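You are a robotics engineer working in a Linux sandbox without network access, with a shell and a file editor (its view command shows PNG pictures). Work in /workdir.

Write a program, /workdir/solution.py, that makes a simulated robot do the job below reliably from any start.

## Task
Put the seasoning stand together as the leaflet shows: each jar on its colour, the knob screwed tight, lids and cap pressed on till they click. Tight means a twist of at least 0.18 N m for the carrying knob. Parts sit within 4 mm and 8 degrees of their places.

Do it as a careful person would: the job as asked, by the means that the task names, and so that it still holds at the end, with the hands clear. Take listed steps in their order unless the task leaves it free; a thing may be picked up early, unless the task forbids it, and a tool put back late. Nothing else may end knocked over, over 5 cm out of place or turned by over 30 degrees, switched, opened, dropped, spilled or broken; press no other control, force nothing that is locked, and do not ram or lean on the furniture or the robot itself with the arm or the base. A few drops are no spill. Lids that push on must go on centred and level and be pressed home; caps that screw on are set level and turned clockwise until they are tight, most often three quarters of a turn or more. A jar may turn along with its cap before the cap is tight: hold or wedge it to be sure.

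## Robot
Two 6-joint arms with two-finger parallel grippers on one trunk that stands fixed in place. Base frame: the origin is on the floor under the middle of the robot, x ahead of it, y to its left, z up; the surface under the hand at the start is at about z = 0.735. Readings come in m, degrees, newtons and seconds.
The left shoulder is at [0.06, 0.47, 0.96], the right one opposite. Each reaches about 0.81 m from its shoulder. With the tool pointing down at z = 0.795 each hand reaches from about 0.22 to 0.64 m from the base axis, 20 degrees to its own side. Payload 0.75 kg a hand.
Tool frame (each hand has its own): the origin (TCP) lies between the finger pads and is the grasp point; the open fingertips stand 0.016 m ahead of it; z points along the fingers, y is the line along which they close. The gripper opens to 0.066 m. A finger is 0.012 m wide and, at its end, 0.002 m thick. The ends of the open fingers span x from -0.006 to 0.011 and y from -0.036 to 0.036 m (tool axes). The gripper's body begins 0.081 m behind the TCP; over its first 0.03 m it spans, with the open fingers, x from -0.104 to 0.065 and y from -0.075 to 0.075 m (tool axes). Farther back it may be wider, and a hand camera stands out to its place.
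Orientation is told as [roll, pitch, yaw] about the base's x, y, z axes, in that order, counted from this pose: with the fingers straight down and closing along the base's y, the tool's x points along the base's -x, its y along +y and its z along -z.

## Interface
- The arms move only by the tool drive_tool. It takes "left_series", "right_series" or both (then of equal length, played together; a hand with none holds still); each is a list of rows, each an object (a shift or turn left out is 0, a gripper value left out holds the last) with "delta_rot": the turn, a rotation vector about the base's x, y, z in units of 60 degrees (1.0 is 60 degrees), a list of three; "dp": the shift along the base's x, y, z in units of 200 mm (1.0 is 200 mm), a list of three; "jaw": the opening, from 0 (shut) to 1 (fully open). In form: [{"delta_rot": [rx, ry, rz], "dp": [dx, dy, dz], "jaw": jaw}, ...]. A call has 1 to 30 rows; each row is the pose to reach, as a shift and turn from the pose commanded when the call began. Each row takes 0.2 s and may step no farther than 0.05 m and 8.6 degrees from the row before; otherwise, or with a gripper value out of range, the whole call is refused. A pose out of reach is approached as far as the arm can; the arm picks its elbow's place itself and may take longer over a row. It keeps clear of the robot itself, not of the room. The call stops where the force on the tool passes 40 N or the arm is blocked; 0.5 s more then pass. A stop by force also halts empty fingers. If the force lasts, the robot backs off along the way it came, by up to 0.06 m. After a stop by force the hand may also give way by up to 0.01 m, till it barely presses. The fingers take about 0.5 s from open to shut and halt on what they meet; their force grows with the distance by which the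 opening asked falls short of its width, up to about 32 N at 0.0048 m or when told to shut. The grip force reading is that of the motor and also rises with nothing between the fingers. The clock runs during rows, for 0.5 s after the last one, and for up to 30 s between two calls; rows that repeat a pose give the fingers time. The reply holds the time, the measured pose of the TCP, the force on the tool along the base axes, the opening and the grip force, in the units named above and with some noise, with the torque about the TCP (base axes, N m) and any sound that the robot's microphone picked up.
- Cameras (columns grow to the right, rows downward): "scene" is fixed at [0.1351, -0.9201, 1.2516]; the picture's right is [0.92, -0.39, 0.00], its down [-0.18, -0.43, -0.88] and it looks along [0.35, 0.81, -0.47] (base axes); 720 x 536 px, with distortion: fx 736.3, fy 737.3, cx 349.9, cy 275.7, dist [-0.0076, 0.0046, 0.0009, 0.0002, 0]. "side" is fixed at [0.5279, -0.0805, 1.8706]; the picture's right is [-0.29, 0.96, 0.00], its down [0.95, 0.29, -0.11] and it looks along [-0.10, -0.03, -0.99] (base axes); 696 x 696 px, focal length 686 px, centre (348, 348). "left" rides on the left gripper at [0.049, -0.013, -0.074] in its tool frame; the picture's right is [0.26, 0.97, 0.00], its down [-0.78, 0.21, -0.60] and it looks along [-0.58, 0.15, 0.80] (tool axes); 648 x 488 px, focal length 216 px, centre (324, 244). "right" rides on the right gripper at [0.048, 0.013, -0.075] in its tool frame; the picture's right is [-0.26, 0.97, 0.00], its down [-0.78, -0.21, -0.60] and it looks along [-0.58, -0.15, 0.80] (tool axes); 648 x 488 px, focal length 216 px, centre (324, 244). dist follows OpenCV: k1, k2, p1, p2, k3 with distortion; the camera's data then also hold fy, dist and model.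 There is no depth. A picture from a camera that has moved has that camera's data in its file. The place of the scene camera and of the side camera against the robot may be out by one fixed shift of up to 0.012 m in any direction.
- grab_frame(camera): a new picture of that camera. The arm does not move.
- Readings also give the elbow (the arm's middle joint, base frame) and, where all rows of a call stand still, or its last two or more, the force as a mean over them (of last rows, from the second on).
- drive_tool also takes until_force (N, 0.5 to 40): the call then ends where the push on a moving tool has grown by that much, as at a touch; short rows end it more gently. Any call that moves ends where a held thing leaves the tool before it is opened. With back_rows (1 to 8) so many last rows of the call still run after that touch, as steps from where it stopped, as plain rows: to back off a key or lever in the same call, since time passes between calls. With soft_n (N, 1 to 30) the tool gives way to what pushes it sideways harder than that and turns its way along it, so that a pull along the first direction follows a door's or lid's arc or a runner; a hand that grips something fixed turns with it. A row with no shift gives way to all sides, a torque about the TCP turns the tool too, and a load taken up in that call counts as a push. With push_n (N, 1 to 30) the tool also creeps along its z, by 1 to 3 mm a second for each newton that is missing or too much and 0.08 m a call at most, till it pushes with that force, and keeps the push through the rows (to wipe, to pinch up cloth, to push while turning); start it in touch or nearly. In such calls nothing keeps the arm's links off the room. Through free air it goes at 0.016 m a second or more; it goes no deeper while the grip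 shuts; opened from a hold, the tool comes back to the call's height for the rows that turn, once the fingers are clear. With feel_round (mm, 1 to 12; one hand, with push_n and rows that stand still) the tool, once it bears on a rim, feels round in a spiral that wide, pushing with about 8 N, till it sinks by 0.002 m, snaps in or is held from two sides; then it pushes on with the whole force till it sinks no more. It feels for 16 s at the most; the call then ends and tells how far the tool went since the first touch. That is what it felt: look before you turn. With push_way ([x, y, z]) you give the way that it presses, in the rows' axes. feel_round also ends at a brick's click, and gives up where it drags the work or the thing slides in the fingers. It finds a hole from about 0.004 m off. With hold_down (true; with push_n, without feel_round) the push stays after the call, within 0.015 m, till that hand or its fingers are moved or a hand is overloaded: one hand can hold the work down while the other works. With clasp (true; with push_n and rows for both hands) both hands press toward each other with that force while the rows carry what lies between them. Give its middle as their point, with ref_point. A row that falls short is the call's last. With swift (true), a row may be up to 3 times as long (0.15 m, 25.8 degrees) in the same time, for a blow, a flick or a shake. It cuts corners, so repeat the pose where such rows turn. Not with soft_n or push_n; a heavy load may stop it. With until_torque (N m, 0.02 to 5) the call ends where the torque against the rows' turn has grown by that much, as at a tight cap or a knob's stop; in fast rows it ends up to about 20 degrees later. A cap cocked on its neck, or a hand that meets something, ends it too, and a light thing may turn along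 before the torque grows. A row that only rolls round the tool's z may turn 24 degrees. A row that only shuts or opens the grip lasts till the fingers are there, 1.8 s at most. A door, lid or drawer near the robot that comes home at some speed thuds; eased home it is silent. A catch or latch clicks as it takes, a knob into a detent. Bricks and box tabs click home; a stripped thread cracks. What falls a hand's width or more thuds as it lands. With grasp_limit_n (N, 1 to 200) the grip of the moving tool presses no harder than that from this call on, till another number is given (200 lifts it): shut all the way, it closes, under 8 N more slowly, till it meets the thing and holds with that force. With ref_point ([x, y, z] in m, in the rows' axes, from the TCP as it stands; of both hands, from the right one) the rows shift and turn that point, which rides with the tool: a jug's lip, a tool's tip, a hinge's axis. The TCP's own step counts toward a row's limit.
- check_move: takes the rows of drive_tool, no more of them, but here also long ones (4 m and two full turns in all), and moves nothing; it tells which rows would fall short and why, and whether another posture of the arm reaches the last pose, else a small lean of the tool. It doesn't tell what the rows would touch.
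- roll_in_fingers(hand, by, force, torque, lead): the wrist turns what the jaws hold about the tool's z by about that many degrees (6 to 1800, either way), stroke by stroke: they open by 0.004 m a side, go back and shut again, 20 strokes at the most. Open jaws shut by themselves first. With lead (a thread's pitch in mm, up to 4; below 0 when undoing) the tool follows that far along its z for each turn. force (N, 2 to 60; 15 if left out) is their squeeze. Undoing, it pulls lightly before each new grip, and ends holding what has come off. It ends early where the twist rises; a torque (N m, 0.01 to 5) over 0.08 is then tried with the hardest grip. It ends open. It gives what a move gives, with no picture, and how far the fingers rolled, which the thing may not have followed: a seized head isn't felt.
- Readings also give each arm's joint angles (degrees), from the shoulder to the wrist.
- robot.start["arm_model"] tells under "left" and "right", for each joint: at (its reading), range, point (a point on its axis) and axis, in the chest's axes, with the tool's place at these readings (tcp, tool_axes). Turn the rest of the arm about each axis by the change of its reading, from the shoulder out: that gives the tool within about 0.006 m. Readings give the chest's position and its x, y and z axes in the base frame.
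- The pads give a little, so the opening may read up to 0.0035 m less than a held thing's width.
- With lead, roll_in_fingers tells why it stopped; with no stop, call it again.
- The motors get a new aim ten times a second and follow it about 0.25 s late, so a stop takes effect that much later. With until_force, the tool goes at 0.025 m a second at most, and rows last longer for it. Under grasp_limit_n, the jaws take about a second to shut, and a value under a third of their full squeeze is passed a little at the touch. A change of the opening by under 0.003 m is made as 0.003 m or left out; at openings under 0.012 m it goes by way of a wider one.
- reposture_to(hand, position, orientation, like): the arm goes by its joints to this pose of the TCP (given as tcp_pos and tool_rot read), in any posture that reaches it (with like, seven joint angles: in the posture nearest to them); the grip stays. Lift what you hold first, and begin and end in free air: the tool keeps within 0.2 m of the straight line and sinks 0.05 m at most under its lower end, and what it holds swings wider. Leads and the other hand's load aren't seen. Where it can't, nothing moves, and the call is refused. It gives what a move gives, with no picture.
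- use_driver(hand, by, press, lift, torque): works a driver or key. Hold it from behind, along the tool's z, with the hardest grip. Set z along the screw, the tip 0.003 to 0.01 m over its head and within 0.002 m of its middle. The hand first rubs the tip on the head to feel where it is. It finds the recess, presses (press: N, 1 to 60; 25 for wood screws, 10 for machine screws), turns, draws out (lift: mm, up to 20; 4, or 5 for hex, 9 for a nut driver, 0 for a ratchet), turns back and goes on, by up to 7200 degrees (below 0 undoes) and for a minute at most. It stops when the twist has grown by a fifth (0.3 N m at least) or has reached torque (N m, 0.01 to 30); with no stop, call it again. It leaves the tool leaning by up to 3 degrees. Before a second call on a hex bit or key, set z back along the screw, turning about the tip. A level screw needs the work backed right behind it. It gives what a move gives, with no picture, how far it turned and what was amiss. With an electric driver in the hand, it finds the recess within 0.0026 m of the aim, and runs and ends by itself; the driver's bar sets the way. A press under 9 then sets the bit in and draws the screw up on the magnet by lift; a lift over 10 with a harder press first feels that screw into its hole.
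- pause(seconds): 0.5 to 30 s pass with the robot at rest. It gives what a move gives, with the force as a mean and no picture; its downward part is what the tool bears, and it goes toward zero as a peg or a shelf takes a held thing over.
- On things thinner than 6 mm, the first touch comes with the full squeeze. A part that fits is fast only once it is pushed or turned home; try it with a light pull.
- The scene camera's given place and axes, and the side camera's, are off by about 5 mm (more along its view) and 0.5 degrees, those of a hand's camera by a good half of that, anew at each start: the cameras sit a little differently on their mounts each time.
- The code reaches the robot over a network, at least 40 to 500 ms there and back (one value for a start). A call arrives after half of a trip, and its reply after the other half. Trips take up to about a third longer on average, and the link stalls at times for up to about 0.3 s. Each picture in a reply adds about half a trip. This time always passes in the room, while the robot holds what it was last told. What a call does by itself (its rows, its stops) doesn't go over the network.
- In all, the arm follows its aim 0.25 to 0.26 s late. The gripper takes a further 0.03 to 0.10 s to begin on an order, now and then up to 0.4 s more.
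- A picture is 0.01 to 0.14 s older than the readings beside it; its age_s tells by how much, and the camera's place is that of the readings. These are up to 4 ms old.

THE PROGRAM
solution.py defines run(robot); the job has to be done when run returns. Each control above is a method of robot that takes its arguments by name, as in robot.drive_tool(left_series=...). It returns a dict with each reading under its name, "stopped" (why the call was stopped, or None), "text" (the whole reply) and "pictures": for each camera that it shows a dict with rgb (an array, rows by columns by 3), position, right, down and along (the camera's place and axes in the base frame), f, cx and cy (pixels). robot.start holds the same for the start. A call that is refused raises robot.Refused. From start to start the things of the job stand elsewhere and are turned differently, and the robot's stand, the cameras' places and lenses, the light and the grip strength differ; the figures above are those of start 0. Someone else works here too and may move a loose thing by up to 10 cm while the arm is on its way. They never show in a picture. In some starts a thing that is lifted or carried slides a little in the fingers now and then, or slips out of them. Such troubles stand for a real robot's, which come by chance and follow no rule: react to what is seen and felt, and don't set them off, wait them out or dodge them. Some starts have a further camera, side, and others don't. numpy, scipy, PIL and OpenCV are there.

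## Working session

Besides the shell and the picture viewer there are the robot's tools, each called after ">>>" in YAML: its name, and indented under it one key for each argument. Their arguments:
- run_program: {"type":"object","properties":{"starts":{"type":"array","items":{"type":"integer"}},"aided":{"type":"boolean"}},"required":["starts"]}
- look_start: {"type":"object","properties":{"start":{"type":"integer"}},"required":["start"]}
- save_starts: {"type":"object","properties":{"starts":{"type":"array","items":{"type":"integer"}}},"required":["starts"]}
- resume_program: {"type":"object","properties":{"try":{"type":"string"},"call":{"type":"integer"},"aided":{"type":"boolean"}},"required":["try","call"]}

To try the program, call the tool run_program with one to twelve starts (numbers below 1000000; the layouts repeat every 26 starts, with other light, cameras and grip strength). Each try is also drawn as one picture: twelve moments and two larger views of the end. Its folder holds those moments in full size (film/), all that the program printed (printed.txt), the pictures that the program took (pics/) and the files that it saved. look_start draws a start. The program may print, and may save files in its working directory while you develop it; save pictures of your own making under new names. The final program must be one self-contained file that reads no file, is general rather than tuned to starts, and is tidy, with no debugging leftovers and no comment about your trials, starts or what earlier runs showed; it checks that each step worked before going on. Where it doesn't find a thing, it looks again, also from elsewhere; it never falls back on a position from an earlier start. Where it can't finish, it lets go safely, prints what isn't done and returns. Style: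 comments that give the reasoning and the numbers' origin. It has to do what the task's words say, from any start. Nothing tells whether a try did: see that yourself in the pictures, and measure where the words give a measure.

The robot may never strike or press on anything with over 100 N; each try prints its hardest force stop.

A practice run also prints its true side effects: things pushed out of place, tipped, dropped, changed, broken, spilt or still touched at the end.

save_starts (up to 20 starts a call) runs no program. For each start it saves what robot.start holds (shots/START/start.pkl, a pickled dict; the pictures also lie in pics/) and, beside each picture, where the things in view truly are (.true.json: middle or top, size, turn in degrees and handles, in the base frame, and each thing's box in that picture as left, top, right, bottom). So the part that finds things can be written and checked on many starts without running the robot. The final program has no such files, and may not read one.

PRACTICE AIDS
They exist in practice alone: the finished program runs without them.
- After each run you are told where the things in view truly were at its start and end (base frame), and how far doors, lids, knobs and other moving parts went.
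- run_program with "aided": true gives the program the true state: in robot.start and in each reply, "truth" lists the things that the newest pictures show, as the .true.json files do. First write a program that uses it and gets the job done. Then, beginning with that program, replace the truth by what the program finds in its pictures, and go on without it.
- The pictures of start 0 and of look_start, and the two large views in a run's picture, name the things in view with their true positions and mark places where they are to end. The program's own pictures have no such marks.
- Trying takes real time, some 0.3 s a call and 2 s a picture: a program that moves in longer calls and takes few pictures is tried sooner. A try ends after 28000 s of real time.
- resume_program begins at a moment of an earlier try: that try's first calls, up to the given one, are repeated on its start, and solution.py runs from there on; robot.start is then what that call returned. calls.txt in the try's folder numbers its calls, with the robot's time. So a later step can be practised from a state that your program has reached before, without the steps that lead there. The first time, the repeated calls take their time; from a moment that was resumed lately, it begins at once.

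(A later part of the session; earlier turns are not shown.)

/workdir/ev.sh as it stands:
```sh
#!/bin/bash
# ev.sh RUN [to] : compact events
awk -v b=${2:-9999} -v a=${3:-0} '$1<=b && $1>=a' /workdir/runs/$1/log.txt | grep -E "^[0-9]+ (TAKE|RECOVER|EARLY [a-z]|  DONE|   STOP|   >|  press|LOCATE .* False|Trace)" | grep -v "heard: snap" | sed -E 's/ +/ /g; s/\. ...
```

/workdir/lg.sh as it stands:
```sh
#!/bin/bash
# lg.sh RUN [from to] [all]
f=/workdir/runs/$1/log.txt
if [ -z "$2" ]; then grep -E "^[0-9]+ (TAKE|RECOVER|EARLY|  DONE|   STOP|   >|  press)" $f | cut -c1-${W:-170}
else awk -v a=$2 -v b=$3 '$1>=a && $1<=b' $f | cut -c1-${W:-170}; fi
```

>>> run_program:
  starts: [236,218,222,223,212,213,214,216,219,220,209,207]
  aided: true

```text
start 236: the program ran to its end; ended at 1390 s after 968 calls; force stops 0; side effects: none; picture: runs/026_start236/film.png
truly, at the start (base frame, m): bamboo spacer middle [0.377, -0.146, 0.75], turned 29.0 degrees; bamboo guard plate middle [0.595, 0.329, 0.763], turned -90.0 degrees; chilli jar middle [0.422, -0.211, 0.78], turned -21.0 degrees; sugar jar middle [0.33, -0.338, 0.76], turned -95.0 degrees; peanut jar middle [0.553, -0.197, 0.78], turned 160.0 degrees; pickle jar middle [0.539, -0.332, 0.78], turned -161.0 degrees; bamboo spoon middle [0.445, 0.419, 0.796], turned -90.0 degrees; bamboo spoon middle [0.445, 0.359, 0.796], turned -90.0 degrees; bamboo spoon middle [0.445, 0.299, 0.796], turned -90.0 degrees; bamboo spoon middle [0.445, 0.239, 0.796], turned -90.0 degrees; toothpick pot middle [0.597, 0.09, 0.78], turned -74.0 degrees; carrying knob middle [0.51, -0.131, 0.79], turned -90.0 degrees; jar lid middle [0.602, -0.038, 0.757], turned -176.0 degrees; jar lid middle [0.625, -0.121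, 0.757], turned -90.0 degrees; jar lid middle [0.625, -0.211, 0.757], turned -90.0 degrees; jar lid middle [0.623, -0.364, 0.757], turned -136.0 degrees
truly, at the end (base frame, m): bamboo spacer middle [0.469, 0.063, 0.78], turned 74.0 degrees; bamboo guard plate middle [0.468, 0.062, 0.797], turned -90.0 degrees; chilli jar middle [0.432, 0.117, 0.79], turned 2.0 degrees; sugar jar middle [0.434, 0.005, 0.79], turned 147.0 degrees; peanut jar middle [0.502, 0.119, 0.79], turned 176.0 degrees; pickle jar middle [0.504, 0.006, 0.79], turned -110.0 degrees; bamboo spoon middle [0.431, -0.043, 0.807], turned -85.0 degrees; bamboo spoon middle [0.431, 0.169, 0.806], turned -90.0 degrees; bamboo spoon middle [0.501, 0.17, 0.806], turned -89.0 degrees; bamboo spoon middle [0.504, -0.046, 0.806], turned -89.0 degrees; toothpick pot middle [0.424, 0.061, 0.79], turned -154.0 degrees; carrying knob middle [0.469, 0.062, 0.845], turned -78.0 degrees; jar lid middle [0.502, 0.119, 0.83], turned -108.0 degrees; jar lid middle [0.432, 0.117, 0.83], turned -78.0 degrees; jar lid middle [0.434, 0.005, 0.83], turned -74.0 degrees; jar lid middle [0.504, 0.006, 0.83], turned -102.0 degrees
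Setback: the lid 3 isn't seen where it was
left []
done 17 calls 968 real 3297 cpu 261

start 218: the program ran to its end; ended at 1304 s after 908 calls; force stops 0; side effects: none; picture: runs/026_start218/film.png
truly, at the start (base frame, m): bamboo spacer middle [0.377, -0.173, 0.75], turned 110.0 degrees; bamboo guard plate middle [0.595, 0.279, 0.763], turned -90.0 degrees; chilli jar middle [0.346, -0.293, 0.77], turned 160.0 degrees; sugar jar middle [0.474, -0.454, 0.774], turned -173.0 degrees; peanut jar middle [0.449, -0.195, 0.78], turned 176.0 degrees; pickle jar middle [0.533, -0.372, 0.78], turned -127.0 degrees; bamboo spoon middle [0.445, 0.369, 0.796], turned -90.0 degrees; bamboo spoon middle [0.445, 0.309, 0.796], turned -90.0 degrees; bamboo spoon middle [0.445, 0.249, 0.796], turned -90.0 degrees; bamboo spoon middle [0.445, 0.189, 0.796], turned -90.0 degrees; toothpick pot middle [0.615, 0.109, 0.78], turned 158.0 degrees; carrying knob middle [0.538, -0.178, 0.76], turned 148.0 degrees; jar lid middle [0.625, -0.081, 0.757], turned -90.0 degrees; jar lid middle [0.625, -0.171, 0.757], turned -90.0 degrees; jar lid middle [0.625, -0.261, 0.757], turned -90.0 degrees; jar lid middle [0.628, -0.405, 0.757], turned -31.0 degrees
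truly, at the end (base frame, m): bamboo spacer middle [0.471, -0.013, 0.78], turned 159.0 degrees; bamboo guard plate middle [0.471, -0.014, 0.797], turned -89.0 degrees; chilli jar middle [0.434, 0.042, 0.79], turned 39.0 degrees; sugar jar middle [0.436, -0.071, 0.79], turned -93.0 degrees; peanut jar middle [0.504, 0.044, 0.79], turned -176.0 degrees; pickle jar middle [0.506, -0.069, 0.79], turned -69.0 degrees; bamboo spoon middle [0.432, 0.095, 0.806], turned -89.0 degrees; bamboo spoon middle [0.502, 0.097, 0.807], turned -89.0 degrees; bamboo spoon middle [0.438, -0.123, 0.806], turned -88.0 degrees; bamboo spoon middle [0.509, -0.121, 0.806], turned -89.0 degrees; toothpick pot middle [0.424, -0.015, 0.79], turned 50.0 degrees; carrying knob middle [0.47, -0.013, 0.845], turned 47.0 degrees; jar lid middle [0.436, -0.071, 0.83], turned -85.0 degrees; jar lid middle [0.434, 0.042, 0.83], turned -75.0 degrees; jar lid middle [0.506, -0.069, 0.83], turned -64.0 degrees; jar lid middle [0.504, 0.044, 0.83], turned 35.0 degrees
Setback: the chilli jar isn't seen where it was
left []
done 17 calls 908 real 3172 cpu 263

start 222: the program ran to its end; ended at 1662 s after 1085 calls; force stops 1, the hardest at 40 N; side effects: none; picture: runs/026_start222/film.png
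truly, at the start (base frame, m): bamboo spacer middle [0.44, -0.178, 0.76], turned -90.0 degrees; bamboo guard plate middle [0.595, 0.279, 0.763], turned -90.0 degrees; chilli jar middle [0.324, -0.208, 0.76], turned 83.0 degrees; sugar jar middle [0.407, -0.364, 0.78], turned -133.0 degrees; peanut jar middle [0.493, -0.26, 0.78], turned -174.0 degrees; pickle jar middle [0.553, -0.343, 0.78], turned 47.0 degrees; bamboo spoon middle [0.445, 0.369, 0.796], turned -90.0 degrees; bamboo spoon middle [0.445, 0.309, 0.796], turned -90.0 degrees; bamboo spoon middle [0.445, 0.249, 0.796], turned -90.0 degrees; bamboo spoon middle [0.445, 0.189, 0.796], turned -90.0 degrees; toothpick pot middle [0.703, 0.18, 0.77], turned 143.0 degrees; carrying knob middle [0.534, -0.169, 0.76], turned -24.0 degrees; jar lid middle [0.603, -0.092, 0.757], turned 161.0 degrees; jar lid middle [0.625, -0.171, 0.757], turned -90.0 degrees; jar lid middle [0.625, -0.261, 0.757], turned -90.0 degrees; jar lid middle [0.519, -0.435, 0.755], turned -155.0 degrees
truly, at the end (base frame, m): bamboo spacer middle [0.478, -0.017, 0.78], turned -72.0 degrees; bamboo guard plate middle [0.479, -0.016, 0.797], turned -91.0 degrees; chilli jar middle [0.444, 0.039, 0.79], turned 8.0 degrees; sugar jar middle [0.442, -0.073, 0.79], turned -107.0 degrees; peanut jar middle [0.512, 0.04, 0.79], turned -167.0 degrees; pickle jar middle [0.511, -0.074, 0.79], turned 101.0 degrees; bamboo spoon middle [0.443, 0.092, 0.806], turned -91.0 degrees; bamboo spoon middle [0.513, 0.09, 0.806], turned -91.0 degrees; bamboo spoon middle [0.441, -0.124, 0.806], turned -90.0 degrees; bamboo spoon middle [0.512, -0.124, 0.806], turned -90.0 degrees; toothpick pot middle [0.433, -0.017, 0.79], turned 24.0 degrees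; carrying knob middle [0.478, -0.017, 0.845], turned 118.0 degrees; jar lid middle [0.512, 0.04, 0.83], turned -133.0 degrees; jar lid middle [0.442, -0.073, 0.83], turned -79.0 degrees; jar lid middle [0.444, 0.039, 0.83], turned -63.0 degrees; jar lid middle [0.511, -0.074, 0.83], turned -75.0 degrees
Setback: the left hand doesn't get round the pot
Setback: the lid 3 doesn't reach its place as it is held now
left []
done 17 calls 1085 real 3807 cpu 280

start 223: the program ran to its end; ended at 1570 s after 1004 calls; force stops 0; side effects: none; picture: runs/026_start223/film.png
truly, at the start (base frame, m): bamboo spacer middle [0.403, -0.17, 0.76], turned -30.0 degrees; bamboo guard plate middle [0.595, 0.279, 0.763], turned -90.0 degrees; chilli jar middle [0.327, -0.271, 0.76], turned 89.0 degrees; sugar jar middle [0.333, -0.368, 0.76], turned -95.0 degrees; peanut jar middle [0.539, -0.26, 0.78], turned -6.0 degrees; pickle jar middle [0.528, -0.351, 0.78], turned -90.0 degrees; bamboo spoon middle [0.445, 0.369, 0.796], turned -90.0 degrees; bamboo spoon middle [0.445, 0.309, 0.796], turned -90.0 degrees; bamboo spoon middle [0.445, 0.249, 0.796], turned -90.0 degrees; bamboo spoon middle [0.445, 0.189, 0.796], turned -90.0 degrees; toothpick pot middle [0.64, 0.102, 0.78], turned 130.0 degrees; carrying knob middle [0.53, -0.183, 0.76], turned -23.0 degrees; jar lid middle [0.625, -0.081, 0.757], turned -90.0 degrees; jar lid middle [0.642, -0.175, 0.757], turned -9.0 degrees; jar lid middle [0.625, -0.261, 0.757], turned -90.0 degrees; jar lid middle [0.625, -0.351, 0.757], turned -90.0 degrees
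truly, at the end (base frame, m): bamboo spacer middle [0.477, -0.011, 0.78], turned -20.0 degrees; bamboo guard plate middle [0.477, -0.011, 0.797], turned -91.0 degrees; chilli jar middle [0.442, 0.045, 0.79], turned -91.0 degrees; sugar jar middle [0.44, -0.066, 0.79], turned -28.0 degrees; peanut jar middle [0.512, 0.046, 0.79], turned 13.0 degrees; pickle jar middle [0.51, -0.068, 0.79], turned -43.0 degrees; bamboo spoon middle [0.509, -0.118, 0.806], turned -93.0 degrees; bamboo spoon middle [0.444, 0.097, 0.806], turned -91.0 degrees; bamboo spoon middle [0.512, 0.098, 0.806], turned -91.0 degrees; bamboo spoon middle [0.439, -0.117, 0.806], turned -92.0 degrees; toothpick pot middle [0.43, -0.01, 0.79], turned 33.0 degrees; carrying knob middle [0.476, -0.01, 0.845], turned -120.0 degrees; jar lid middle [0.512, 0.046, 0.83], turned 10.0 degrees; jar lid middle [0.44, -0.066, 0.83], turned 7.0 degrees; jar lid middle [0.442, 0.045, 0.83], turned -59.0 degrees; jar lid middle [0.51, -0.068, 0.83], turned -59.0 degrees
Setback: the spoon 3 can't be set down there as it is held
left []
done 17 calls 1004 real 3545 cpu 280

start 212: the program ran to its end; ended at 1483 s after 1052 calls; force stops 0; side effects: none; picture: runs/026_start212/film.png
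truly, at the start (base frame, m): bamboo spacer middle [0.368, -0.231, 0.745], turned 86.0 degrees; bamboo guard plate middle [0.595, 0.229, 0.763], turned -90.0 degrees; chilli jar middle [0.399, -0.332, 0.78], turned 104.0 degrees; sugar jar middle [0.446, -0.543, 0.76], turned 179.0 degrees; peanut jar middle [0.53, -0.335, 0.78], turned -3.0 degrees; pickle jar middle [0.562, -0.431, 0.78], turned -77.0 degrees; bamboo spoon middle [0.445, 0.319, 0.796], turned -90.0 degrees; bamboo spoon middle [0.445, 0.259, 0.796], turned -90.0 degrees; bamboo spoon middle [0.445, 0.199, 0.796], turned -90.0 degrees; bamboo spoon middle [0.445, 0.139, 0.796], turned -90.0 degrees; toothpick pot middle [0.581, -0.035, 0.78], turned 74.0 degrees; carrying knob middle [0.51, -0.231, 0.79], turned -90.0 degrees; jar lid middle [0.625, -0.131, 0.757], turned -90.0 degrees; jar lid middle [0.615, -0.23, 0.757], turned 17.0 degrees; jar lid middle [0.631, -0.32, 0.757], turned -36.0 degrees; jar lid middle [0.644, -0.441, 0.757], turned 175.0 degrees
truly, at the end (base frame, m): bamboo spacer middle [0.476, -0.06, 0.78], turned -33.0 degrees; bamboo guard plate middle [0.476, -0.06, 0.797], turned -91.0 degrees; chilli jar middle [0.442, -0.004, 0.79], turned 84.0 degrees; sugar jar middle [0.439, -0.115, 0.79], turned 171.0 degrees; peanut jar middle [0.51, -0.006, 0.79], turned 33.0 degrees; pickle jar middle [0.509, -0.117, 0.79], turned 24.0 degrees; bamboo spoon middle [0.511, 0.048, 0.806], turned -91.0 degrees; bamboo spoon middle [0.441, 0.048, 0.806], turned -91.0 degrees; bamboo spoon middle [0.438, -0.167, 0.806], turned -91.0 degrees; bamboo spoon middle [0.509, -0.169, 0.806], turned -91.0 degrees; toothpick pot middle [0.43, -0.059, 0.79], turned 82.0 degrees; carrying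 knob middle [0.476, -0.06, 0.845], turned -90.0 degrees; jar lid middle [0.439, -0.115, 0.83], turned -87.0 degrees; jar lid middle [0.509, -0.117, 0.83], turned 41.0 degrees; jar lid middle [0.442, -0.004, 0.83], turned -7.0 degrees; jar lid middle [0.51, -0.006, 0.83], turned -143.0 degrees
Setback: the peanut jar isn't seen where it was
left []
done 17 calls 1052 real 3611 cpu 428

start 213: the program ran to its end; ended at 1451 s after 963 calls; force stops 0; side effects: none; picture: runs/026_start213/film.png
truly, at the start (base frame, m): bamboo spacer middle [0.491, -0.22, 0.76], turned 40.0 degrees; bamboo guard plate middle [0.595, 0.229, 0.763], turned -90.0 degrees; chilli jar middle [0.343, -0.257, 0.77], turned -78.0 degrees; sugar jar middle [0.405, -0.436, 0.78], turned 107.0 degrees; peanut jar middle [0.543, -0.326, 0.78], turned -34.0 degrees; pickle jar middle [0.522, -0.428, 0.78], turned -86.0 degrees; bamboo spoon middle [0.445, 0.319, 0.796], turned -90.0 degrees; bamboo spoon middle [0.445, 0.259, 0.796], turned -90.0 degrees; bamboo spoon middle [0.445, 0.199, 0.796], turned -90.0 degrees; bamboo spoon middle [0.445, 0.139, 0.796], turned -90.0 degrees; toothpick pot middle [0.702, 0.152, 0.77], turned 177.0 degrees; carrying knob middle [0.559, -0.225, 0.76], turned 128.0 degrees; jar lid middle [0.625, -0.131, 0.757], turned -90.0 degrees; jar lid middle [0.625, -0.221, 0.757], turned -90.0 degrees; jar lid middle [0.625, -0.311, 0.757], turned -90.0 degrees; jar lid middle [0.642, -0.449, 0.757], turned -21.0 degrees
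truly, at the end (base frame, m): bamboo spacer middle [0.48, -0.058, 0.78], turned 52.0 degrees; bamboo guard plate middle [0.48, -0.058, 0.797], turned -91.0 degrees; chilli jar middle [0.445, -0.003, 0.79], turned -77.0 degrees; sugar jar middle [0.443, -0.113, 0.79], turned 138.0 degrees; peanut jar middle [0.515, -0.001, 0.79], turned 21.0 degrees; pickle jar middle [0.515, -0.114, 0.79], turned -18.0 degrees; bamboo spoon middle [0.516, 0.05, 0.807], turned -91.0 degrees; bamboo spoon middle [0.446, 0.05, 0.806], turned -91.0 degrees; bamboo spoon middle [0.443, -0.166, 0.806], turned -90.0 degrees; bamboo spoon middle [0.513, -0.166, 0.806], turned -91.0 degrees; toothpick pot middle [0.433, -0.058, 0.79], turned 85.0 degrees; carrying knob middle [0.479, -0.058, 0.845], turned 157.0 degrees; jar lid middle [0.443, -0.113, 0.83], turned -81.0 degrees; jar lid middle [0.445, -0.003, 0.83], turned -58.0 degrees; jar lid middle [0.515, -0.114, 0.83], turned -29.0 degrees; jar lid middle [0.515, -0.001, 0.83], turned 54.0 degrees
Setback: the left hand doesn't get round the pot
left []
done 17 calls 963 real 3338 cpu 276

start 214: the program ran to its end; ended at 1759 s after 989 calls; force stops 0; side effects: none; picture: runs/026_start214/film.png
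truly, at the start (base frame, m): bamboo spacer middle [0.509, -0.352, 0.76], turned -95.0 degrees; bamboo guard plate middle [0.595, 0.229, 0.763], turned -90.0 degrees; chilli jar middle [0.435, -0.377, 0.78], turned 170.0 degrees; sugar jar middle [0.453, -0.464, 0.78], turned 170.0 degrees; peanut jar middle [0.325, -0.217, 0.76], turned 80.0 degrees; pickle jar middle [0.532, -0.454, 0.78], turned 177.0 degrees; bamboo spoon middle [0.445, 0.319, 0.796], turned -90.0 degrees; bamboo spoon middle [0.445, 0.259, 0.796], turned -90.0 degrees; bamboo spoon middle [0.445, 0.199, 0.796], turned -90.0 degrees; bamboo spoon middle [0.445, 0.139, 0.796], turned -90.0 degrees; toothpick pot middle [0.66, 0.013, 0.78], turned 114.0 degrees; carrying knob middle [0.53, -0.242, 0.76], turned -136.0 degrees; jar lid middle [0.625, -0.131, 0.757], turned -90.0 degrees; jar lid middle [0.625, -0.221, 0.757], turned -90.0 degrees; jar lid middle [0.62, -0.481, 0.756], turned -71.0 degrees; jar lid middle [0.644, -0.398, 0.757], turned 7.0 degrees
truly, at the end (base frame, m): bamboo spacer middle [0.479, -0.058, 0.78], turned -68.0 degrees; bamboo guard plate middle [0.479, -0.058, 0.797], turned -91.0 degrees; chilli jar middle [0.443, -0.003, 0.79], turned -158.0 degrees; sugar jar middle [0.444, -0.113, 0.79], turned -150.0 degrees; peanut jar middle [0.514, -0.002, 0.79], turned -177.0 degrees; pickle jar middle [0.514, -0.113, 0.79], turned -96.0 degrees; bamboo spoon middle [0.444, 0.049, 0.806], turned -90.0 degrees; bamboo spoon middle [0.514, 0.051, 0.807], turned -91.0 degrees; bamboo spoon middle [0.442, -0.169, 0.816], turned -91.0 degrees; bamboo spoon middle [0.515, -0.166, 0.806], turned -89.0 degrees; toothpick pot middle [0.285, -0.007, 0.77], turned -6.0 degrees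; carrying knob middle [0.479, -0.058, 0.845], turned 118.0 degrees; jar lid middle [0.444, -0.113, 0.83], turned -82.0 degrees; jar lid middle [0.443, -0.003, 0.83], turned -74.0 degrees; jar lid middle [0.514, -0.002, 0.83], turned -16.0 degrees; jar lid middle [0.514, -0.113, 0.83], turned 46.0 degrees
Setback: the pickle jar isn't seen where it was
Setback: the pot isn't seen where it was
Setback: no pot is known within reach
left ['toothpick pot in its hole', 'cap on the pot']
done 15 calls 989 real 3646 cpu 309

start 216: the program ran to its end; ended at 1664 s after 926 calls; force stops 0; side effects: none; picture: runs/026_start216/film.png
truly, at the start (base frame, m): bamboo spacer middle [0.448, -0.234, 0.76], turned -4.0 degrees; bamboo guard plate middle [0.595, 0.229, 0.763], turned -90.0 degrees; chilli jar middle [0.44, -0.311, 0.78], turned -90.0 degrees; sugar jar middle [0.425, -0.444, 0.78], turned 5.0 degrees; peanut jar middle [0.326, -0.224, 0.76], turned -96.0 degrees; pickle jar middle [0.523, -0.341, 0.78], turned -163.0 degrees; bamboo spoon middle [0.445, 0.319, 0.796], turned -90.0 degrees; bamboo spoon middle [0.445, 0.259, 0.796], turned -90.0 degrees; bamboo spoon middle [0.445, 0.199, 0.796], turned -90.0 degrees; bamboo spoon middle [0.445, 0.139, 0.796], turned -90.0 degrees; toothpick pot middle [0.643, 0.025, 0.78], turned -2.0 degrees; carrying knob middle [0.51, -0.231, 0.79], turned -90.0 degrees; jar lid middle [0.625, -0.131, 0.757], turned -90.0 degrees; jar lid middle [0.625, -0.221, 0.757], turned -90.0 degrees; jar lid middle [0.621, -0.334, 0.757], turned -3.0 degrees; jar lid middle [0.587, -0.448, 0.757], turned -81.0 degrees
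truly, at the end (base frame, m): bamboo spacer middle [0.474, -0.054, 0.78], turned 84.0 degrees; bamboo guard plate middle [0.475, -0.055, 0.797], turned -93.0 degrees; chilli jar middle [0.441, 0.002, 0.79], turned -131.0 degrees; sugar jar middle [0.436, -0.11, 0.79], turned 47.0 degrees; peanut jar middle [0.511, -0.001, 0.79], turned -66.0 degrees; pickle jar middle [0.507, -0.113, 0.79], turned -100.0 degrees; bamboo spoon middle [0.514, 0.051, 0.806], turned -92.0 degrees; bamboo spoon middle [0.444, 0.056, 0.806], turned -93.0 degrees; bamboo spoon middle [0.505, -0.164, 0.806], turned -92.0 degrees; bamboo spoon middle [0.435, -0.161, 0.806], turned -93.0 degrees; toothpick pot middle [0.429, -0.052, 0.79], turned -159.0 degrees; carrying knob middle [0.474, -0.054, 0.845], turned -85.0 degrees; jar lid middle [0.436, -0.11, 0.83], turned -74.0 degrees; jar lid middle [0.441, 0.002, 0.83], turned -78.0 degrees; jar lid middle [0.507, -0.113, 0.83], turned 13.0 degrees; jar lid middle [0.511, -0.001, 0.83], turned -18.0 degrees
left []
done 17 calls 926 real 3559 cpu 275

start 219: the program ran to its end; ended at 1602 s after 929 calls; force stops 0; side effects: none; picture: runs/026_start219/film.png
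truly, at the start (base frame, m): bamboo spacer middle [0.375, -0.237, 0.745], turned -94.0 degrees; bamboo guard plate middle [0.595, 0.229, 0.763], turned -90.0 degrees; chilli jar middle [0.44, -0.311, 0.78], turned -90.0 degrees; sugar jar middle [0.416, -0.425, 0.78], turned -50.0 degrees; peanut jar middle [0.551, -0.315, 0.78], turned 99.0 degrees; pickle jar middle [0.532, -0.449, 0.78], turned -177.0 degrees; bamboo spoon middle [0.445, 0.319, 0.796], turned -90.0 degrees; bamboo spoon middle [0.445, 0.259, 0.796], turned -90.0 degrees; bamboo spoon middle [0.445, 0.199, 0.796], turned -90.0 degrees; bamboo spoon middle [0.445, 0.139, 0.796], turned -90.0 degrees; toothpick pot middle [0.654, 0.056, 0.78], turned 176.0 degrees; carrying knob middle [0.516, -0.249, 0.76], turned -90.0 degrees; jar lid middle [0.616, -0.093, 0.757], turned -136.0 degrees; jar lid middle [0.599, -0.232, 0.757], turned -65.0 degrees; jar lid middle [0.625, -0.311, 0.757], turned -90.0 degrees; jar lid middle [0.632, -0.464, 0.757], turned -165.0 degrees
truly, at the end (base frame, m): bamboo spacer middle [0.475, -0.053, 0.78], turned 4.0 degrees; bamboo guard plate middle [0.475, -0.053, 0.797], turned -90.0 degrees; chilli jar middle [0.441, 0.002, 0.79], turned -122.0 degrees; sugar jar middle [0.438, -0.11, 0.79], turned -10.0 degrees; peanut jar middle [0.509, 0.004, 0.79], turned 144.0 degrees; pickle jar middle [0.508, -0.11, 0.79], turned -104.0 degrees; bamboo spoon middle [0.51, 0.055, 0.806], turned -91.0 degrees; bamboo spoon middle [0.439, 0.056, 0.806], turned -90.0 degrees; bamboo spoon middle [0.44, -0.162, 0.806], turned -90.0 degrees; bamboo spoon middle [0.51, -0.161, 0.806], turned -89.0 degrees; toothpick pot middle [0.43, -0.052, 0.79], turned 64.0 degrees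; carrying knob middle [0.475, -0.053, 0.845], turned -55.0 degrees; jar lid middle [0.509, 0.004, 0.83], turned -21.0 degrees; jar lid middle [0.438, -0.11, 0.83], turned -34.0 degrees; jar lid middle [0.441, 0.002, 0.83], turned -57.0 degrees; jar lid middle [0.508, -0.11, 0.83], turned -133.0 degrees
left []
done 17 calls 929 real 3544 cpu 265

start 220: the program ran to its end; ended at 1369 s after 928 calls; force stops 0; side effects: none; picture: runs/026_start220/film.png
truly, at the start (base frame, m): bamboo spacer middle [0.487, -0.224, 0.76], turned 2.0 degrees; bamboo guard plate middle [0.595, 0.229, 0.763], turned -90.0 degrees; chilli jar middle [0.337, -0.267, 0.76], turned -87.0 degrees; sugar jar middle [0.432, -0.432, 0.78], turned -145.0 degrees; peanut jar middle [0.528, -0.311, 0.78], turned -90.0 degrees; pickle jar middle [0.535, -0.393, 0.78], turned 85.0 degrees; bamboo spoon middle [0.445, 0.319, 0.796], turned -90.0 degrees; bamboo spoon middle [0.445, 0.259, 0.796], turned -90.0 degrees; bamboo spoon middle [0.445, 0.199, 0.796], turned -90.0 degrees; bamboo spoon middle [0.445, 0.139, 0.796], turned -90.0 degrees; toothpick pot middle [0.628, 0.04, 0.78], turned -53.0 degrees; carrying knob middle [0.554, -0.223, 0.76], turned -127.0 degrees; jar lid middle [0.625, -0.131, 0.757], turned -90.0 degrees; jar lid middle [0.625, -0.221, 0.757], turned -90.0 degrees; jar lid middle [0.625, -0.311, 0.757], turned -90.0 degrees; jar lid middle [0.619, -0.447, 0.757], turned -138.0 degrees
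truly, at the end (base frame, m): bamboo spacer middle [0.476, -0.055, 0.78], turned 19.0 degrees; bamboo guard plate middle [0.476, -0.056, 0.797], turned -90.0 degrees; chilli jar middle [0.441, 0.002, 0.79], turned 92.0 degrees; sugar jar middle [0.441, -0.11, 0.79], turned -98.0 degrees; peanut jar middle [0.51, 0.001, 0.79], turned -42.0 degrees; pickle jar middle [0.509, -0.111, 0.79], turned 140.0 degrees; bamboo spoon middle [0.44, 0.054, 0.806], turned -90.0 degrees; bamboo spoon middle [0.51, 0.053, 0.806], turned -90.0 degrees; bamboo spoon middle [0.509, -0.162, 0.806], turned -90.0 degrees; bamboo spoon middle [0.439, -0.164, 0.806], turned -90.0 degrees; toothpick pot middle [0.43, -0.054, 0.79], turned 160.0 degrees; carrying knob middle [0.475, -0.055, 0.845], turned 129.0 degrees; jar lid middle [0.441, -0.11, 0.83], turned -89.0 degrees; jar lid middle [0.441, 0.002, 0.83], turned -56.0 degrees; jar lid middle [0.509, -0.111, 0.83], turned -67.0 degrees; jar lid middle [0.51, 0.001, 0.83], turned -68.0 degrees
Setback: the cap isn't seen where it was
left []
done 17 calls 928 real 3255 cpu 274

start 209: the program ran to its end; ended at 1518 s after 946 calls; force stops 0; side effects: none; picture: runs/026_start209/film.png
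truly, at the start (base frame, m): bamboo spacer middle [0.362, -0.197, 0.75], turned -116.0 degrees; bamboo guard plate middle [0.595, 0.229, 0.763], turned -90.0 degrees; chilli jar middle [0.364, -0.262, 0.77], turned 75.0 degrees; sugar jar middle [0.443, -0.444, 0.78], turned -144.0 degrees; peanut jar middle [0.528, -0.311, 0.78], turned -90.0 degrees; pickle jar middle [0.543, -0.403, 0.78], turned -154.0 degrees; bamboo spoon middle [0.445, 0.319, 0.796], turned -90.0 degrees; bamboo spoon middle [0.445, 0.259, 0.796], turned -90.0 degrees; bamboo spoon middle [0.445, 0.199, 0.796], turned -90.0 degrees; bamboo spoon middle [0.445, 0.139, 0.796], turned -90.0 degrees; toothpick pot middle [0.66, 0.057, 0.78], turned -99.0 degrees; carrying knob middle [0.51, -0.231, 0.79], turned -90.0 degrees; jar lid middle [0.643, -0.126, 0.757], turned 10.0 degrees; jar lid middle [0.624, -0.234, 0.757], turned -157.0 degrees; jar lid middle [0.625, -0.311, 0.757], turned -90.0 degrees; jar lid middle [0.634, -0.454, 0.757], turned -115.0 degrees
truly, at the end (base frame, m): bamboo spacer middle [0.475, -0.057, 0.78], turned -161.0 degrees; bamboo guard plate middle [0.476, -0.057, 0.797], turned -93.0 degrees; chilli jar middle [0.445, -0.001, 0.79], turned 144.0 degrees; sugar jar middle [0.439, -0.112, 0.79], turned -99.0 degrees; peanut jar middle [0.514, -0.004, 0.79], turned -49.0 degrees; pickle jar middle [0.508, -0.116, 0.79], turned -92.0 degrees; bamboo spoon middle [0.516, 0.049, 0.806], turned -93.0 degrees; bamboo spoon middle [0.447, 0.053, 0.806], turned -93.0 degrees; bamboo spoon middle [0.437, -0.165, 0.806], turned -93.0 degrees; bamboo spoon middle [0.505, -0.168, 0.806], turned -92.0 degrees; toothpick pot middle [0.431, -0.055, 0.79], turned 161.0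 degrees; carrying knob middle [0.476, -0.058, 0.845], turned -82.0 degrees; jar lid middle [0.439, -0.112, 0.83], turned 23.0 degrees; jar lid middle [0.445, -0.001, 0.83], turned -127.0 degrees; jar lid middle [0.508, -0.116, 0.83], turned -65.0 degrees; jar lid middle [0.514, -0.004, 0.83], turned -46.0 degrees
left []
done 17 calls 946 real 3461 cpu 257

start 207: the program ran to its end; ended at 1240 s after 895 calls; force stops 0; side effects: none; picture: runs/026_start207/film.png
truly, at the start (base frame, m): bamboo spacer middle [0.4, -0.23, 0.76], turned 133.0 degrees; bamboo guard plate middle [0.595, 0.229, 0.763], turned -90.0 degrees; chilli jar middle [0.36, -0.296, 0.77], turned -151.0 degrees; sugar jar middle [0.437, -0.463, 0.78], turned -3.0 degrees; peanut jar middle [0.528, -0.311, 0.78], turned -90.0 degrees; pickle jar middle [0.511, -0.445, 0.78], turned 94.0 degrees; bamboo spoon middle [0.445, 0.319, 0.796], turned -90.0 degrees; bamboo spoon middle [0.445, 0.259, 0.796], turned -90.0 degrees; bamboo spoon middle [0.445, 0.199, 0.796], turned -90.0 degrees; bamboo spoon middle [0.445, 0.139, 0.796], turned -90.0 degrees; toothpick pot middle [0.657, 0.052, 0.78], turned -47.0 degrees; carrying knob middle [0.51, -0.231, 0.79], turned -90.0 degrees; jar lid middle [0.625, -0.131, 0.757], turned -90.0 degrees; jar lid middle [0.631, -0.211, 0.757], turned -121.0 degrees; jar lid middle [0.625, -0.311, 0.757], turned -90.0 degrees; jar lid middle [0.602, -0.418, 0.757], turned -106.0 degrees
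truly, at the end (base frame, m): bamboo spacer middle [0.486, -0.056, 0.78], turned 124.0 degrees; bamboo guard plate middle [0.486, -0.057, 0.797], turned -91.0 degrees; chilli jar middle [0.451, 0.0, 0.79], turned -122.0 degrees; sugar jar middle [0.449, -0.112, 0.79], turned 41.0 degrees; peanut jar middle [0.521, 0.0, 0.79], turned -52.0 degrees; pickle jar middle [0.519, -0.114, 0.79], turned 171.0 degrees; bamboo spoon middle [0.523, 0.052, 0.806], turned -91.0 degrees; bamboo spoon middle [0.453, 0.053, 0.806], turned -91.0 degrees; bamboo spoon middle [0.448, -0.164, 0.806], turned -90.0 degrees; bamboo spoon middle [0.518, -0.166, 0.806], turned -90.0 degrees; toothpick pot middle [0.441, -0.056, 0.79], turned -138.0 degrees; carrying knob middle [0.486, -0.056, 0.845], turned -92.0 degrees; jar lid middle [0.449, -0.112, 0.83], turned -91.0 degrees; jar lid middle [0.451, 0.0, 0.83], turned -109.0 degrees; jar lid middle [0.519, -0.114, 0.83], turned -76.0 degrees; jar lid middle [0.521, 0.0, 0.83], turned -31.0 degrees
Setback: the pickle jar slipped out of the fingers
left []
done 17 calls 895 real 3073 cpu 259
```

```bash
cd /workdir; ./ev.sh 026_start214
```

```text
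37 EARLY pot cap
37 TAKE pot(z1.0): left @55] pitch 54 q[-39 67 41 22 19 -28] cost 6.7 to [290 0 735] z1.0
54 DONE pot foot [-185.5 61.3 -10.8] tilt [0.7 -2.3] |B [-0.2 0.5 0 ] yaw 0.0 T[-3 -10 1] tilt 0
54 TAKE cap(z1.0): right @13] pitch 35 q[39 66 43 -7 35 16] cost 10.4 to [335 -60 735] z1.0
75 DONE cap foot [-138.9 -4.4 -9.1] tilt [-0.2 0.8] |B [-0 0.7 0 ] yaw 0.0 
75 TAKE spacer(z1.0): right @19] pitch 7 q[13 34 98 3 40 -1] cost 2.5 to [475 -55 766] z1.0
106 DONE spacer foot [0.2 -0.9 19.3] tilt [0.4 0.3] |B [-1 -0.2 0 ] yaw -0.0 T[7 -1 1] tilt 0
106 TAKE plate(z1.0): left at[-35 104 4] pitch 5 q[-16 43 82 1 49 -18] cost 2.2 to [474 -55 794] z1.0
137 DONE plate foot [0.5 -0.2 49.6] tilt [-0.1 -0 ] yaw -0.2 |B [-0.5 -1 0 ] yaw -0.1 T[6 -1 -0] tilt 0
137 TAKE knob(z0.1): right @50] pitch 80 q[26 50 67 2 65 -19] cost 7.5 to [475 -55 805] z1.0
169 DONE knob foot [0.1 -0.3 60.3] tilt [0.2 -0.3] |B [-1 -1.2 0 ] yaw 0.1 T[6 -2 1] tilt 0
317 STOP 3 (right hand): the torque grew by the amount asked
323 STOP 3 (right hand): the torque grew by the amount asked
326 TAKE peanut jar(z-0.0): right @33] pitch 78 q[49 22 123 -18 28 -104] cost 8.9 to [290 -215 760] z0.0
345 DONE peanut jar foot [-186.5 -159.3 15.9] tilt [0.7 89.3] |B [-1.5 -0.4 0 ] yaw 0.0 T[4 -1 -1] tilt 90
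345 TAKE peanut jar(z-0.0): left @58] pitch -54 q[-66 59 57 -28 33 43] cost 5.4 to [509 2 758] z1.0
378 DONE peanut jar foot [34.7 55.7 9.6] tilt [0.1 0.2] |B [-2 -0.3 0 ] yaw -0.1 T[6 -2 0] tilt 0
378 TAKE pickle jar(z1.0): right @58] pitch 14 q[1 27 102 2 36 3] cost 2.4 to [510 -109 758] z1.0
381 RECOVER the pickle jar isn't seen where it was ['pickle jar']
389 TAKE pickle jar(z1.0): right @58] pitch 7 q[3 38 82 2 52 4] cost 2.4 to [510 -109 758] z1.0
426 DONE pickle jar foot [34.6 -55.2 9.6] tilt [-0.3 -1.4] |B [-2.5 0.2 0 ] yaw -0.1 T[5 -4 0] tilt 0
426 TAKE chilli jar(z1.0): right @58] pitch 21 q[21 17 124 -30 29 79] cost 3.1 to [439 3 758] z1.0
464 DONE chilli jar foot [-35.3 55.4 9.8] tilt [0.2 -0.2] |B [-2.6 -1.1 0 ] yaw 0.1 T[6 -3 0] tilt 0
464 TAKE sugar jar(z1.0): right @58] pitch 0 q[0 23 108 2 50 2] cost 2.0 to [439 -110 758] z1.0
502 DONE sugar jar foot [-33.5 -55.8 9.4] tilt [-1.3 0.5] |B [-2.8 -1.2 0 ] yaw 0.2 T[5 -2 1] tilt 0
502 TAKE lid 3(z0.9): right @20] pitch -50 q[9 52 71 -36 55 -72] cost 6.0 to [508 2 818] z1.0
537 press True [-3.1 -2.3 -9.3] F [7 9 -6]
540 DONE lid 3 foot [35 56 72] tilt [0 -0] |B [-3.1 -0.3 0 ] yaw 0.3 T[7 -5 1] tilt 0
540 TAKE lid 4(z1.0): right @19] pitch 14 q[6 52 65 3 50 7] cost 3.0 to [509 -109 818] z1.0
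570 press True [0.4 1 -6.8] F [-4 -3 -3]
573 DONE lid 4 foot [35 -56 72] |B [-3.4 -1.2 0 ] tilt [0 0] yaw 0.3 T[6 -3 1] tilt 0
573 TAKE lid 1(z1.0): right @19] pitch 14 q[23 58 51 3 57 -6] cost 3.3 to [437 1 818] z1.0
594 press True [1 -1 -7.5] F [1 0 -3]
597 DONE lid 1 foot [-35 56 72] tilt [0 -0] |B [-3.1 -1.8 0 ] yaw 0.4 T[6 -3 1] tilt 0
597 TAKE lid 2(z1.0): right @20] pitch 21 q[30 62 46 4 48 1] cost 3.8 to [439 -111 818] z1.0
620 press True [1.7 1.2 -8.5] F [-3 -1 -2]
623 DONE lid 2 foot [-35 -56 72] tilt [-0 -0] |B [-2.3 -1.9 0 ] yaw 0.2 T[4 -2 1] tilt 0
623 TAKE spoon 1(z1.0): left @63] pitch 9 q[-39 35 86 -9 52 56] cost 6.0 to [438 53 758] z1.0
654 DONE spoon 1 foot [-34.1 107.7 10.1] tilt [0.1 -0.3] yaw -20.3 |B [-2.7 -3.3 0 ] yaw 0.6 T[6 -0 -1] tilt 0
654 TAKE spoon 1(z1.0): right @63] pitch 18 q[51 57 42 10 62 -21] cost 3.6 to [511 -164 758] z1.0
691 DONE spoon 1 foot [35.4 -108.2 10.2] tilt [0.2 0.1] yaw 0.5 |B [-3.9 -1.6 0 ] yaw 0.3 T[5 -3 -1] tilt 0
691 TAKE spoon 2(z1.0): left @63] pitch 9 q[-32 31 94 -11 49 62] cost 6.0 to [437 52 758] z1.0
731 DONE spoon 2 foot [-33.9 108.1 10.2] tilt [-0.3 -0.6] yaw -20.4 |B [-3.3 -3.1 0 ] yaw 0.4 T[6 -0 -1] tilt 0
731 TAKE spoon 2(z1.0): right @63] pitch 18 q[51 57 43 10 62 -21] cost 3.5 to [440 -165 758] z1.0
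780 DONE spoon 2 foot [-35.3 -107.6 9.7] tilt [-0.8 -0.7] yaw -0.6 |B [-3.7 -1.9 0 ] yaw 0.2 T[3 -4 9] tilt 8
780 TAKE spoon 3(z1.0): left @63] pitch 18 q[-21 25 106 -26 43 85] cost 3.0 to [507 52 758] z1.0
827 DONE spoon 3 foot [36 107.9 9.9] tilt [-0.3 0.3] yaw 2.7 |B [-3.9 -3.1 0 ] yaw 0.3 T[5 -0 0] tilt 1
827 TAKE spoon 4(z1.0): left @63] pitch 9 q[-17 23 108 -13 45 81] cost 2.4 to [438 50 758] z1.0
868 DONE spoon 4 foot [-34.3 107.6 9.8] tilt [-0 0.6] yaw -0.3 |B [-3.7 -2.4 0 ] yaw 0.3 T[5 -2 -1] tilt 0
868 TAKE pot(z1.0): right @61] pitch 14 q[63 36 88 4 39 3] cost 4.1 to [428 -57 758] z1.0
871 RECOVER the pot isn't seen where it was ['pot']
888 LOCATE pot False
942 LOCATE pot False
942 RECOVER no pot is known within reach ['pot']
988 LOCATE pot False
```

View /workdir/runs/026_start214/film.png

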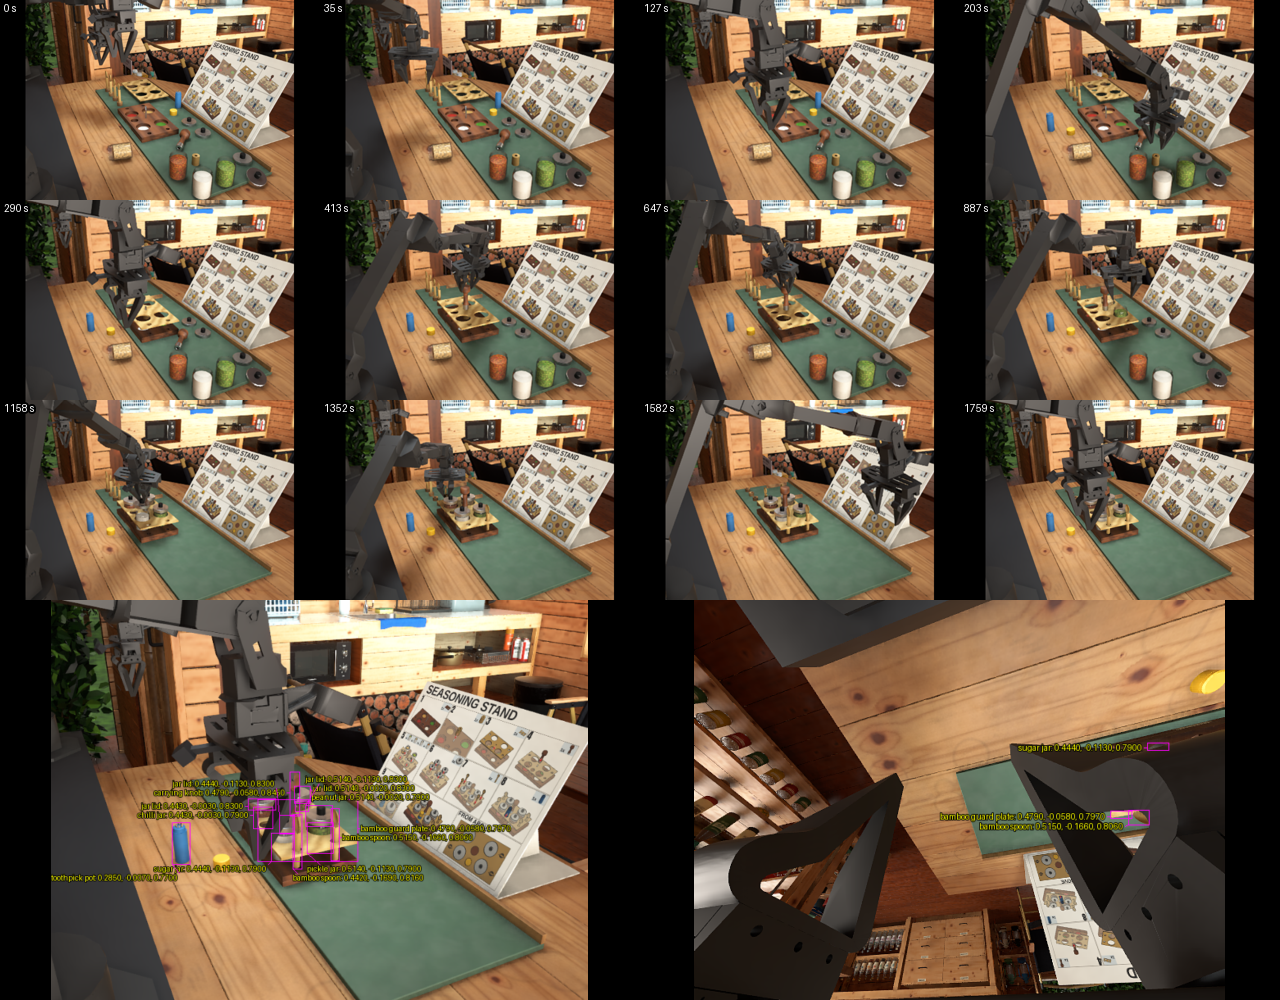

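```bash
cd /workdir && ./lg.sh 026_start214 731 781; ./lg.sh 026_start214 866 990 | grep -v "look bench\|look base" ; grep -E "best|LOCATE" runs/026_start214/log.txt | head -30
```

```text
731         look base 78/340 plate 87/403 bench 97/202 spoon 2 87/49
731   DONE spoon 2 foot [-33.9 108.1  10.2] tilt [-0.3 -0.6] yaw -20.4 | base foot [-3.3 -3.1  0. ] tilt [0. 0.] yaw 0.4  TRUE d[ 6. -0. -1.] tilt 0 yaw -110.0
731 TAKE spoon 2(z1.0): right at[ 0.  0. 63.] pitch 18 q[ 51.  57.  43.  10.  62. -21.] op 28 cost 3.5 to [ 440. -165.  758.] z1.0
734         look base 68/384 plate 94/244 bench 98/243 spoon 2 94/49
736         look base 64/374 plate 93/211 bench 94/205 spoon 2 94/58
738         look base 63/378 plate 91/170 bench 89/111 spoon 2 93/72
745         look base 72/411 plate 94/266 bench 98/267 spoon 2 86/55
745   held foot [22.5 -0.4 71.3] axis [-17.8   0.2 -72.2] 0.011
745   carry cost 0.6 q [ 31.  30.  93.  24.  48. -72.] op 28
747         look base 85/230 plate 89/303 bench 99/206 spoon 2 90/55
751         look base 86/230 plate 89/297 bench 99/197 spoon 2 86/56
753         look base 87/232 plate 89/301 bench 99/197 spoon 2 86/56
753     hover [-0.9 -0.6  2.3] tilt [0.4 1.4]
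754       sunk [ 1.7  0.5 -0.9] F [ 1. -0.  3.]
755       sunk [ 0.2  0.3 -5.2] F [-4. -1.  2.]
756         look base 87/205 plate 87/299 bench 99/189 spoon 2 88/45
756   in plate [-0.2  0.6 -5.1] foot [21.3 -0.9 73.9] axis [-18.    0.5 -72. ]
762         look base 87/162 plate 85/269 bench 98/168 spoon 2 96/27
766         look base 89/193 plate 87/270 bench 98/169 spoon 2 98/28
770         look base 89/186 plate 87/264 bench 98/168 spoon 2 97/27
770     hover [-0.8  0.4  2.5] tilt [-0.7 -0.5]
771       sunk [-0.1  1.   1.1] F [-2.  0.  3.]
772       circled 1.5 [-2.  -3.2 -1.6] F [ 0. -0.  2.]
773       circled 3.0 [ 0.8 -3.7 -3. ] F [5. 3. 5.]
774       circled 4.5 [ 1.3 -4.7 -3.6] F [0. 1. 4.]
776         look base 87/146 plate 86/236 bench 98/157 spoon 2 85/21
776   in base [-0.8  0.5 -3.8] foot [14.3  0.7 76.2] axis [-11.4  -0.8 -78.5]
780         look base 81/347 plate 85/262 bench 97/251 spoon 2 87/42
780   DONE spoon 2 foot [ -35.3 -107.6    9.7] tilt [-0.8 -0.7] yaw -0.6 | base foot [-3.7 -1.9  0. ] tilt [0. 0.] yaw 0.2  TRUE d[ 3. -4.  9.] tilt 8 yaw -91.0
780 BRING spoon 3
780 TAKE spoon 3(z1.0): left at[ 0.  0. 63.] pitch 18 q[-21.  25. 106. -26.  43.  85.] op 28 cost 3.0 to [507.  52. 758.] z1.0
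868   DONE spoon 4 foot [-34.3 107.6   9.8] tilt [-0.   0.6] yaw -0.3 | base foot [-3.7 -2.4  0. ] tilt [0. 0.] yaw 0.3  TRUE d[ 5. -2. -1.] tilt 0 yaw -90.0
868 BRING pot
868 TAKE pot(z1.0): right at[ 0.  0. 61.] pitch 14 q[63. 36. 88.  4. 39.  3.] op 41 cost 4.1 to [428. -57. 758.] z1.0
871 RECOVER the pot isn't seen where it was ['pot']
880   best pot 0.20
888   best pot 0.27
888 LOCATE pot False
934   best pot 0.25
942   best pot 0.29
942 LOCATE pot False
942 RECOVER no pot is known within reach ['pot']
988   best pot 0.10
988 LOCATE pot False
30   best pot 0.47
30 LOCATE pot True [653.  12. 780.] axis [0.01, -0.01, 1.0]  TRUE d[ 7.  1. -0.] tilt 0 yaw 114.0
30   best cap 0.50
30 LOCATE cap True [604. -38. 755.] axis [-0.0, 0.0, 1.0] 
30   best pickle jar 0.44
30 LOCATE pickle jar True [ 528. -453.  780.] axis [-0.01, 0.01, 1.0]  TRUE d[ 4. -1. -0.] tilt 0 yaw 177.0
30   best chilli jar 0.38
30 LOCATE chilli jar True [ 431. -378.  781.] axis [-0.0, 0.03, 1.0]  TRUE d[ 4.  1. -1.] tilt 0 yaw 170.0
30   best sugar jar 0.52
30 LOCATE sugar jar True [ 449. -465.  780.] axis [0.0, 0.0, 1.0]  TRUE d[ 4.  1. -0.] tilt 0 yaw 170.0
30   best lid 1 0.59
30 LOCATE lid 1 True [ 620. -221.  758.] axis [-0.0, 0.0, 1.0]  TRUE d[ 5.  0. -1.] tilt 0 yaw -90.0
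30   best lid 2 0.56
30 LOCATE lid 2 True [ 619. -132.  758.] axis [-0.0, -0.0, 1.0]  TRUE d[ 6.  1. -1.] tilt 0 yaw -90.0
30   best lid 3 0.49
30 LOCATE lid 3 True [ 616. -481.  755.] axis [0.02, -0.31, 0.95]  TRUE d[ 4. -0.  1.] tilt 21 yaw -71.0
30   best lid 4 0.48
30 LOCATE lid 4 True [ 638. -397.  758.] axis [0.01, 0.0, 1.0]  TRUE d[ 6. -1. -1.] tilt 0 yaw 7.0
30   best knob 0.42
30 LOCATE knob True [ 525. -242.  760.] axis [0.73, 0.68, 0.09]  TRUE d[5. 0. 0.] tilt 85 yaw -136.0
30   best peanut jar 0.42
37   best peanut jar 0.50
37 LOCATE peanut jar True [ 320. -218.  759.] axis [-0.99, 0.15, -0.0]  TRUE d[5. 1. 1.] tilt 90 yaw 80.0
37   best spacer 0.62
37 LOCATE spacer True [ 504. -351.  760.] axis [0.0, -0.0, 1.0]  TRUE d[ 5. -1. -0.] tilt 0 yaw -95.0
389   best pickle jar 0.46
389 LOCATE pickle jar True [ 571. -429.  780.] axis [-0.0, 0.0, 1.0]  TRUE d[ 4. -5. -0.] tilt 0 yaw 179.0
880   best pot 0.20
888   best pot 0.27
888 LOCATE pot False
```

```bash
cd /workdir && cat mont.py pl.py; python mont.py 026_start214 "(731,781)" 4
```

```text
import sys,glob,cv2,numpy as np
d=sorted(glob.glob('/workdir/runs/'+sys.argv[1]))[-1]; fs=sorted(glob.glob(d+'/s*.jpg'))
sel=eval(sys.argv[2]) if len(sys.argv)>2 else None
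if isinstance(sel,slice): fs=fs[sel]
elif isinstance(sel,tuple): fs=[f for f in fs if sel[0]<=int(f[-8:-4])<=sel[1]]
elif sel: fs=[f for f in fs if int(f[-8:-4]) in sel]
n=int(sys.argv[3]) if len(sys.argv)>3 else 3
ims=[cv2.imread(f) for f in fs]; print(len(ims)); ims+=[0*ims[0]]*(-len(ims)%n)
M=np.vstack([np.hstack(ims[i:i+n]) for i in range(0,len(ims),n)]); k=min(1,1800/M.shape[1],1800/M.shape[0])
cv2.imwrite('/workdir/v/a.png',cv2.resize(M,None,fx=k,fy=k,interpolation=cv2.INTER_AREA))
"list pictures of a run: call, camera, camera position; python pl.py RUN lo hi [cols] [scale] makes a montage"
import sys,glob,json,cv2,numpy as np,os
d='/workdir/runs/'+sys.argv[1]
fs=sorted((f for f in glob.glob(d+'/pics/*.json') if 'true' not in f),key=lambda f:int(os.path.basename(f).split('_')[0]))
T={int(l.split()[0]):l.split()[1] for l in open(d+'/calls.txt')}
sel=eval(sys.argv[2])
fs=[f for f in fs if (lambda n:(sel[0]<=n<=sel[1]) if isinstance(sel,tuple) else n in sel)(int(os.path.basename(f).split('_')[0]))]
if len(sys.argv)==3:
    for f in fs:
        j=json.load(open(f)); n=int(os.path.basename(f).split('_')[0]); print(os.path.basename(f)[:-5],T.get(n),(np.array(j['position'])*1000).round(),np.round(j['along'],2))
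else:
    n=int(sys.argv[3]); ims=[]
    for f in fs:
        im=cv2.imread(f[:-5]+'.png')
        if len(sys.argv)>4:
            x0,y0,x1,y1=eval(sys.argv[4]); im=cv2.resize(im[y0:y1,x0:x1],None,fx=2,fy=2,interpolation=cv2.INTER_CUBIC)
        cv2.putText(im,os.path.basename(f)[:-5],(5,22),0,0.8,(255,255,255),2); ims.append(im)
    ims+=[0*ims[0]]*(-len(ims)%n)
    M=np.vstack([np.hstack(ims[i:i+n]) for i in range(0,len(ims),n)]); k=min(1,1800/M.shape[1],1800/M.shape[0])
    cv2.imwrite('/workdir/v/a.png',cv2.resize(M,None,fx=k,fy=k,interpolation=cv2.INTER_AREA))
14
```

```bash
cd /workdir && python mont.py 026_start214 "[747,756,770,776,780,871]" 2
```

```text
6
```

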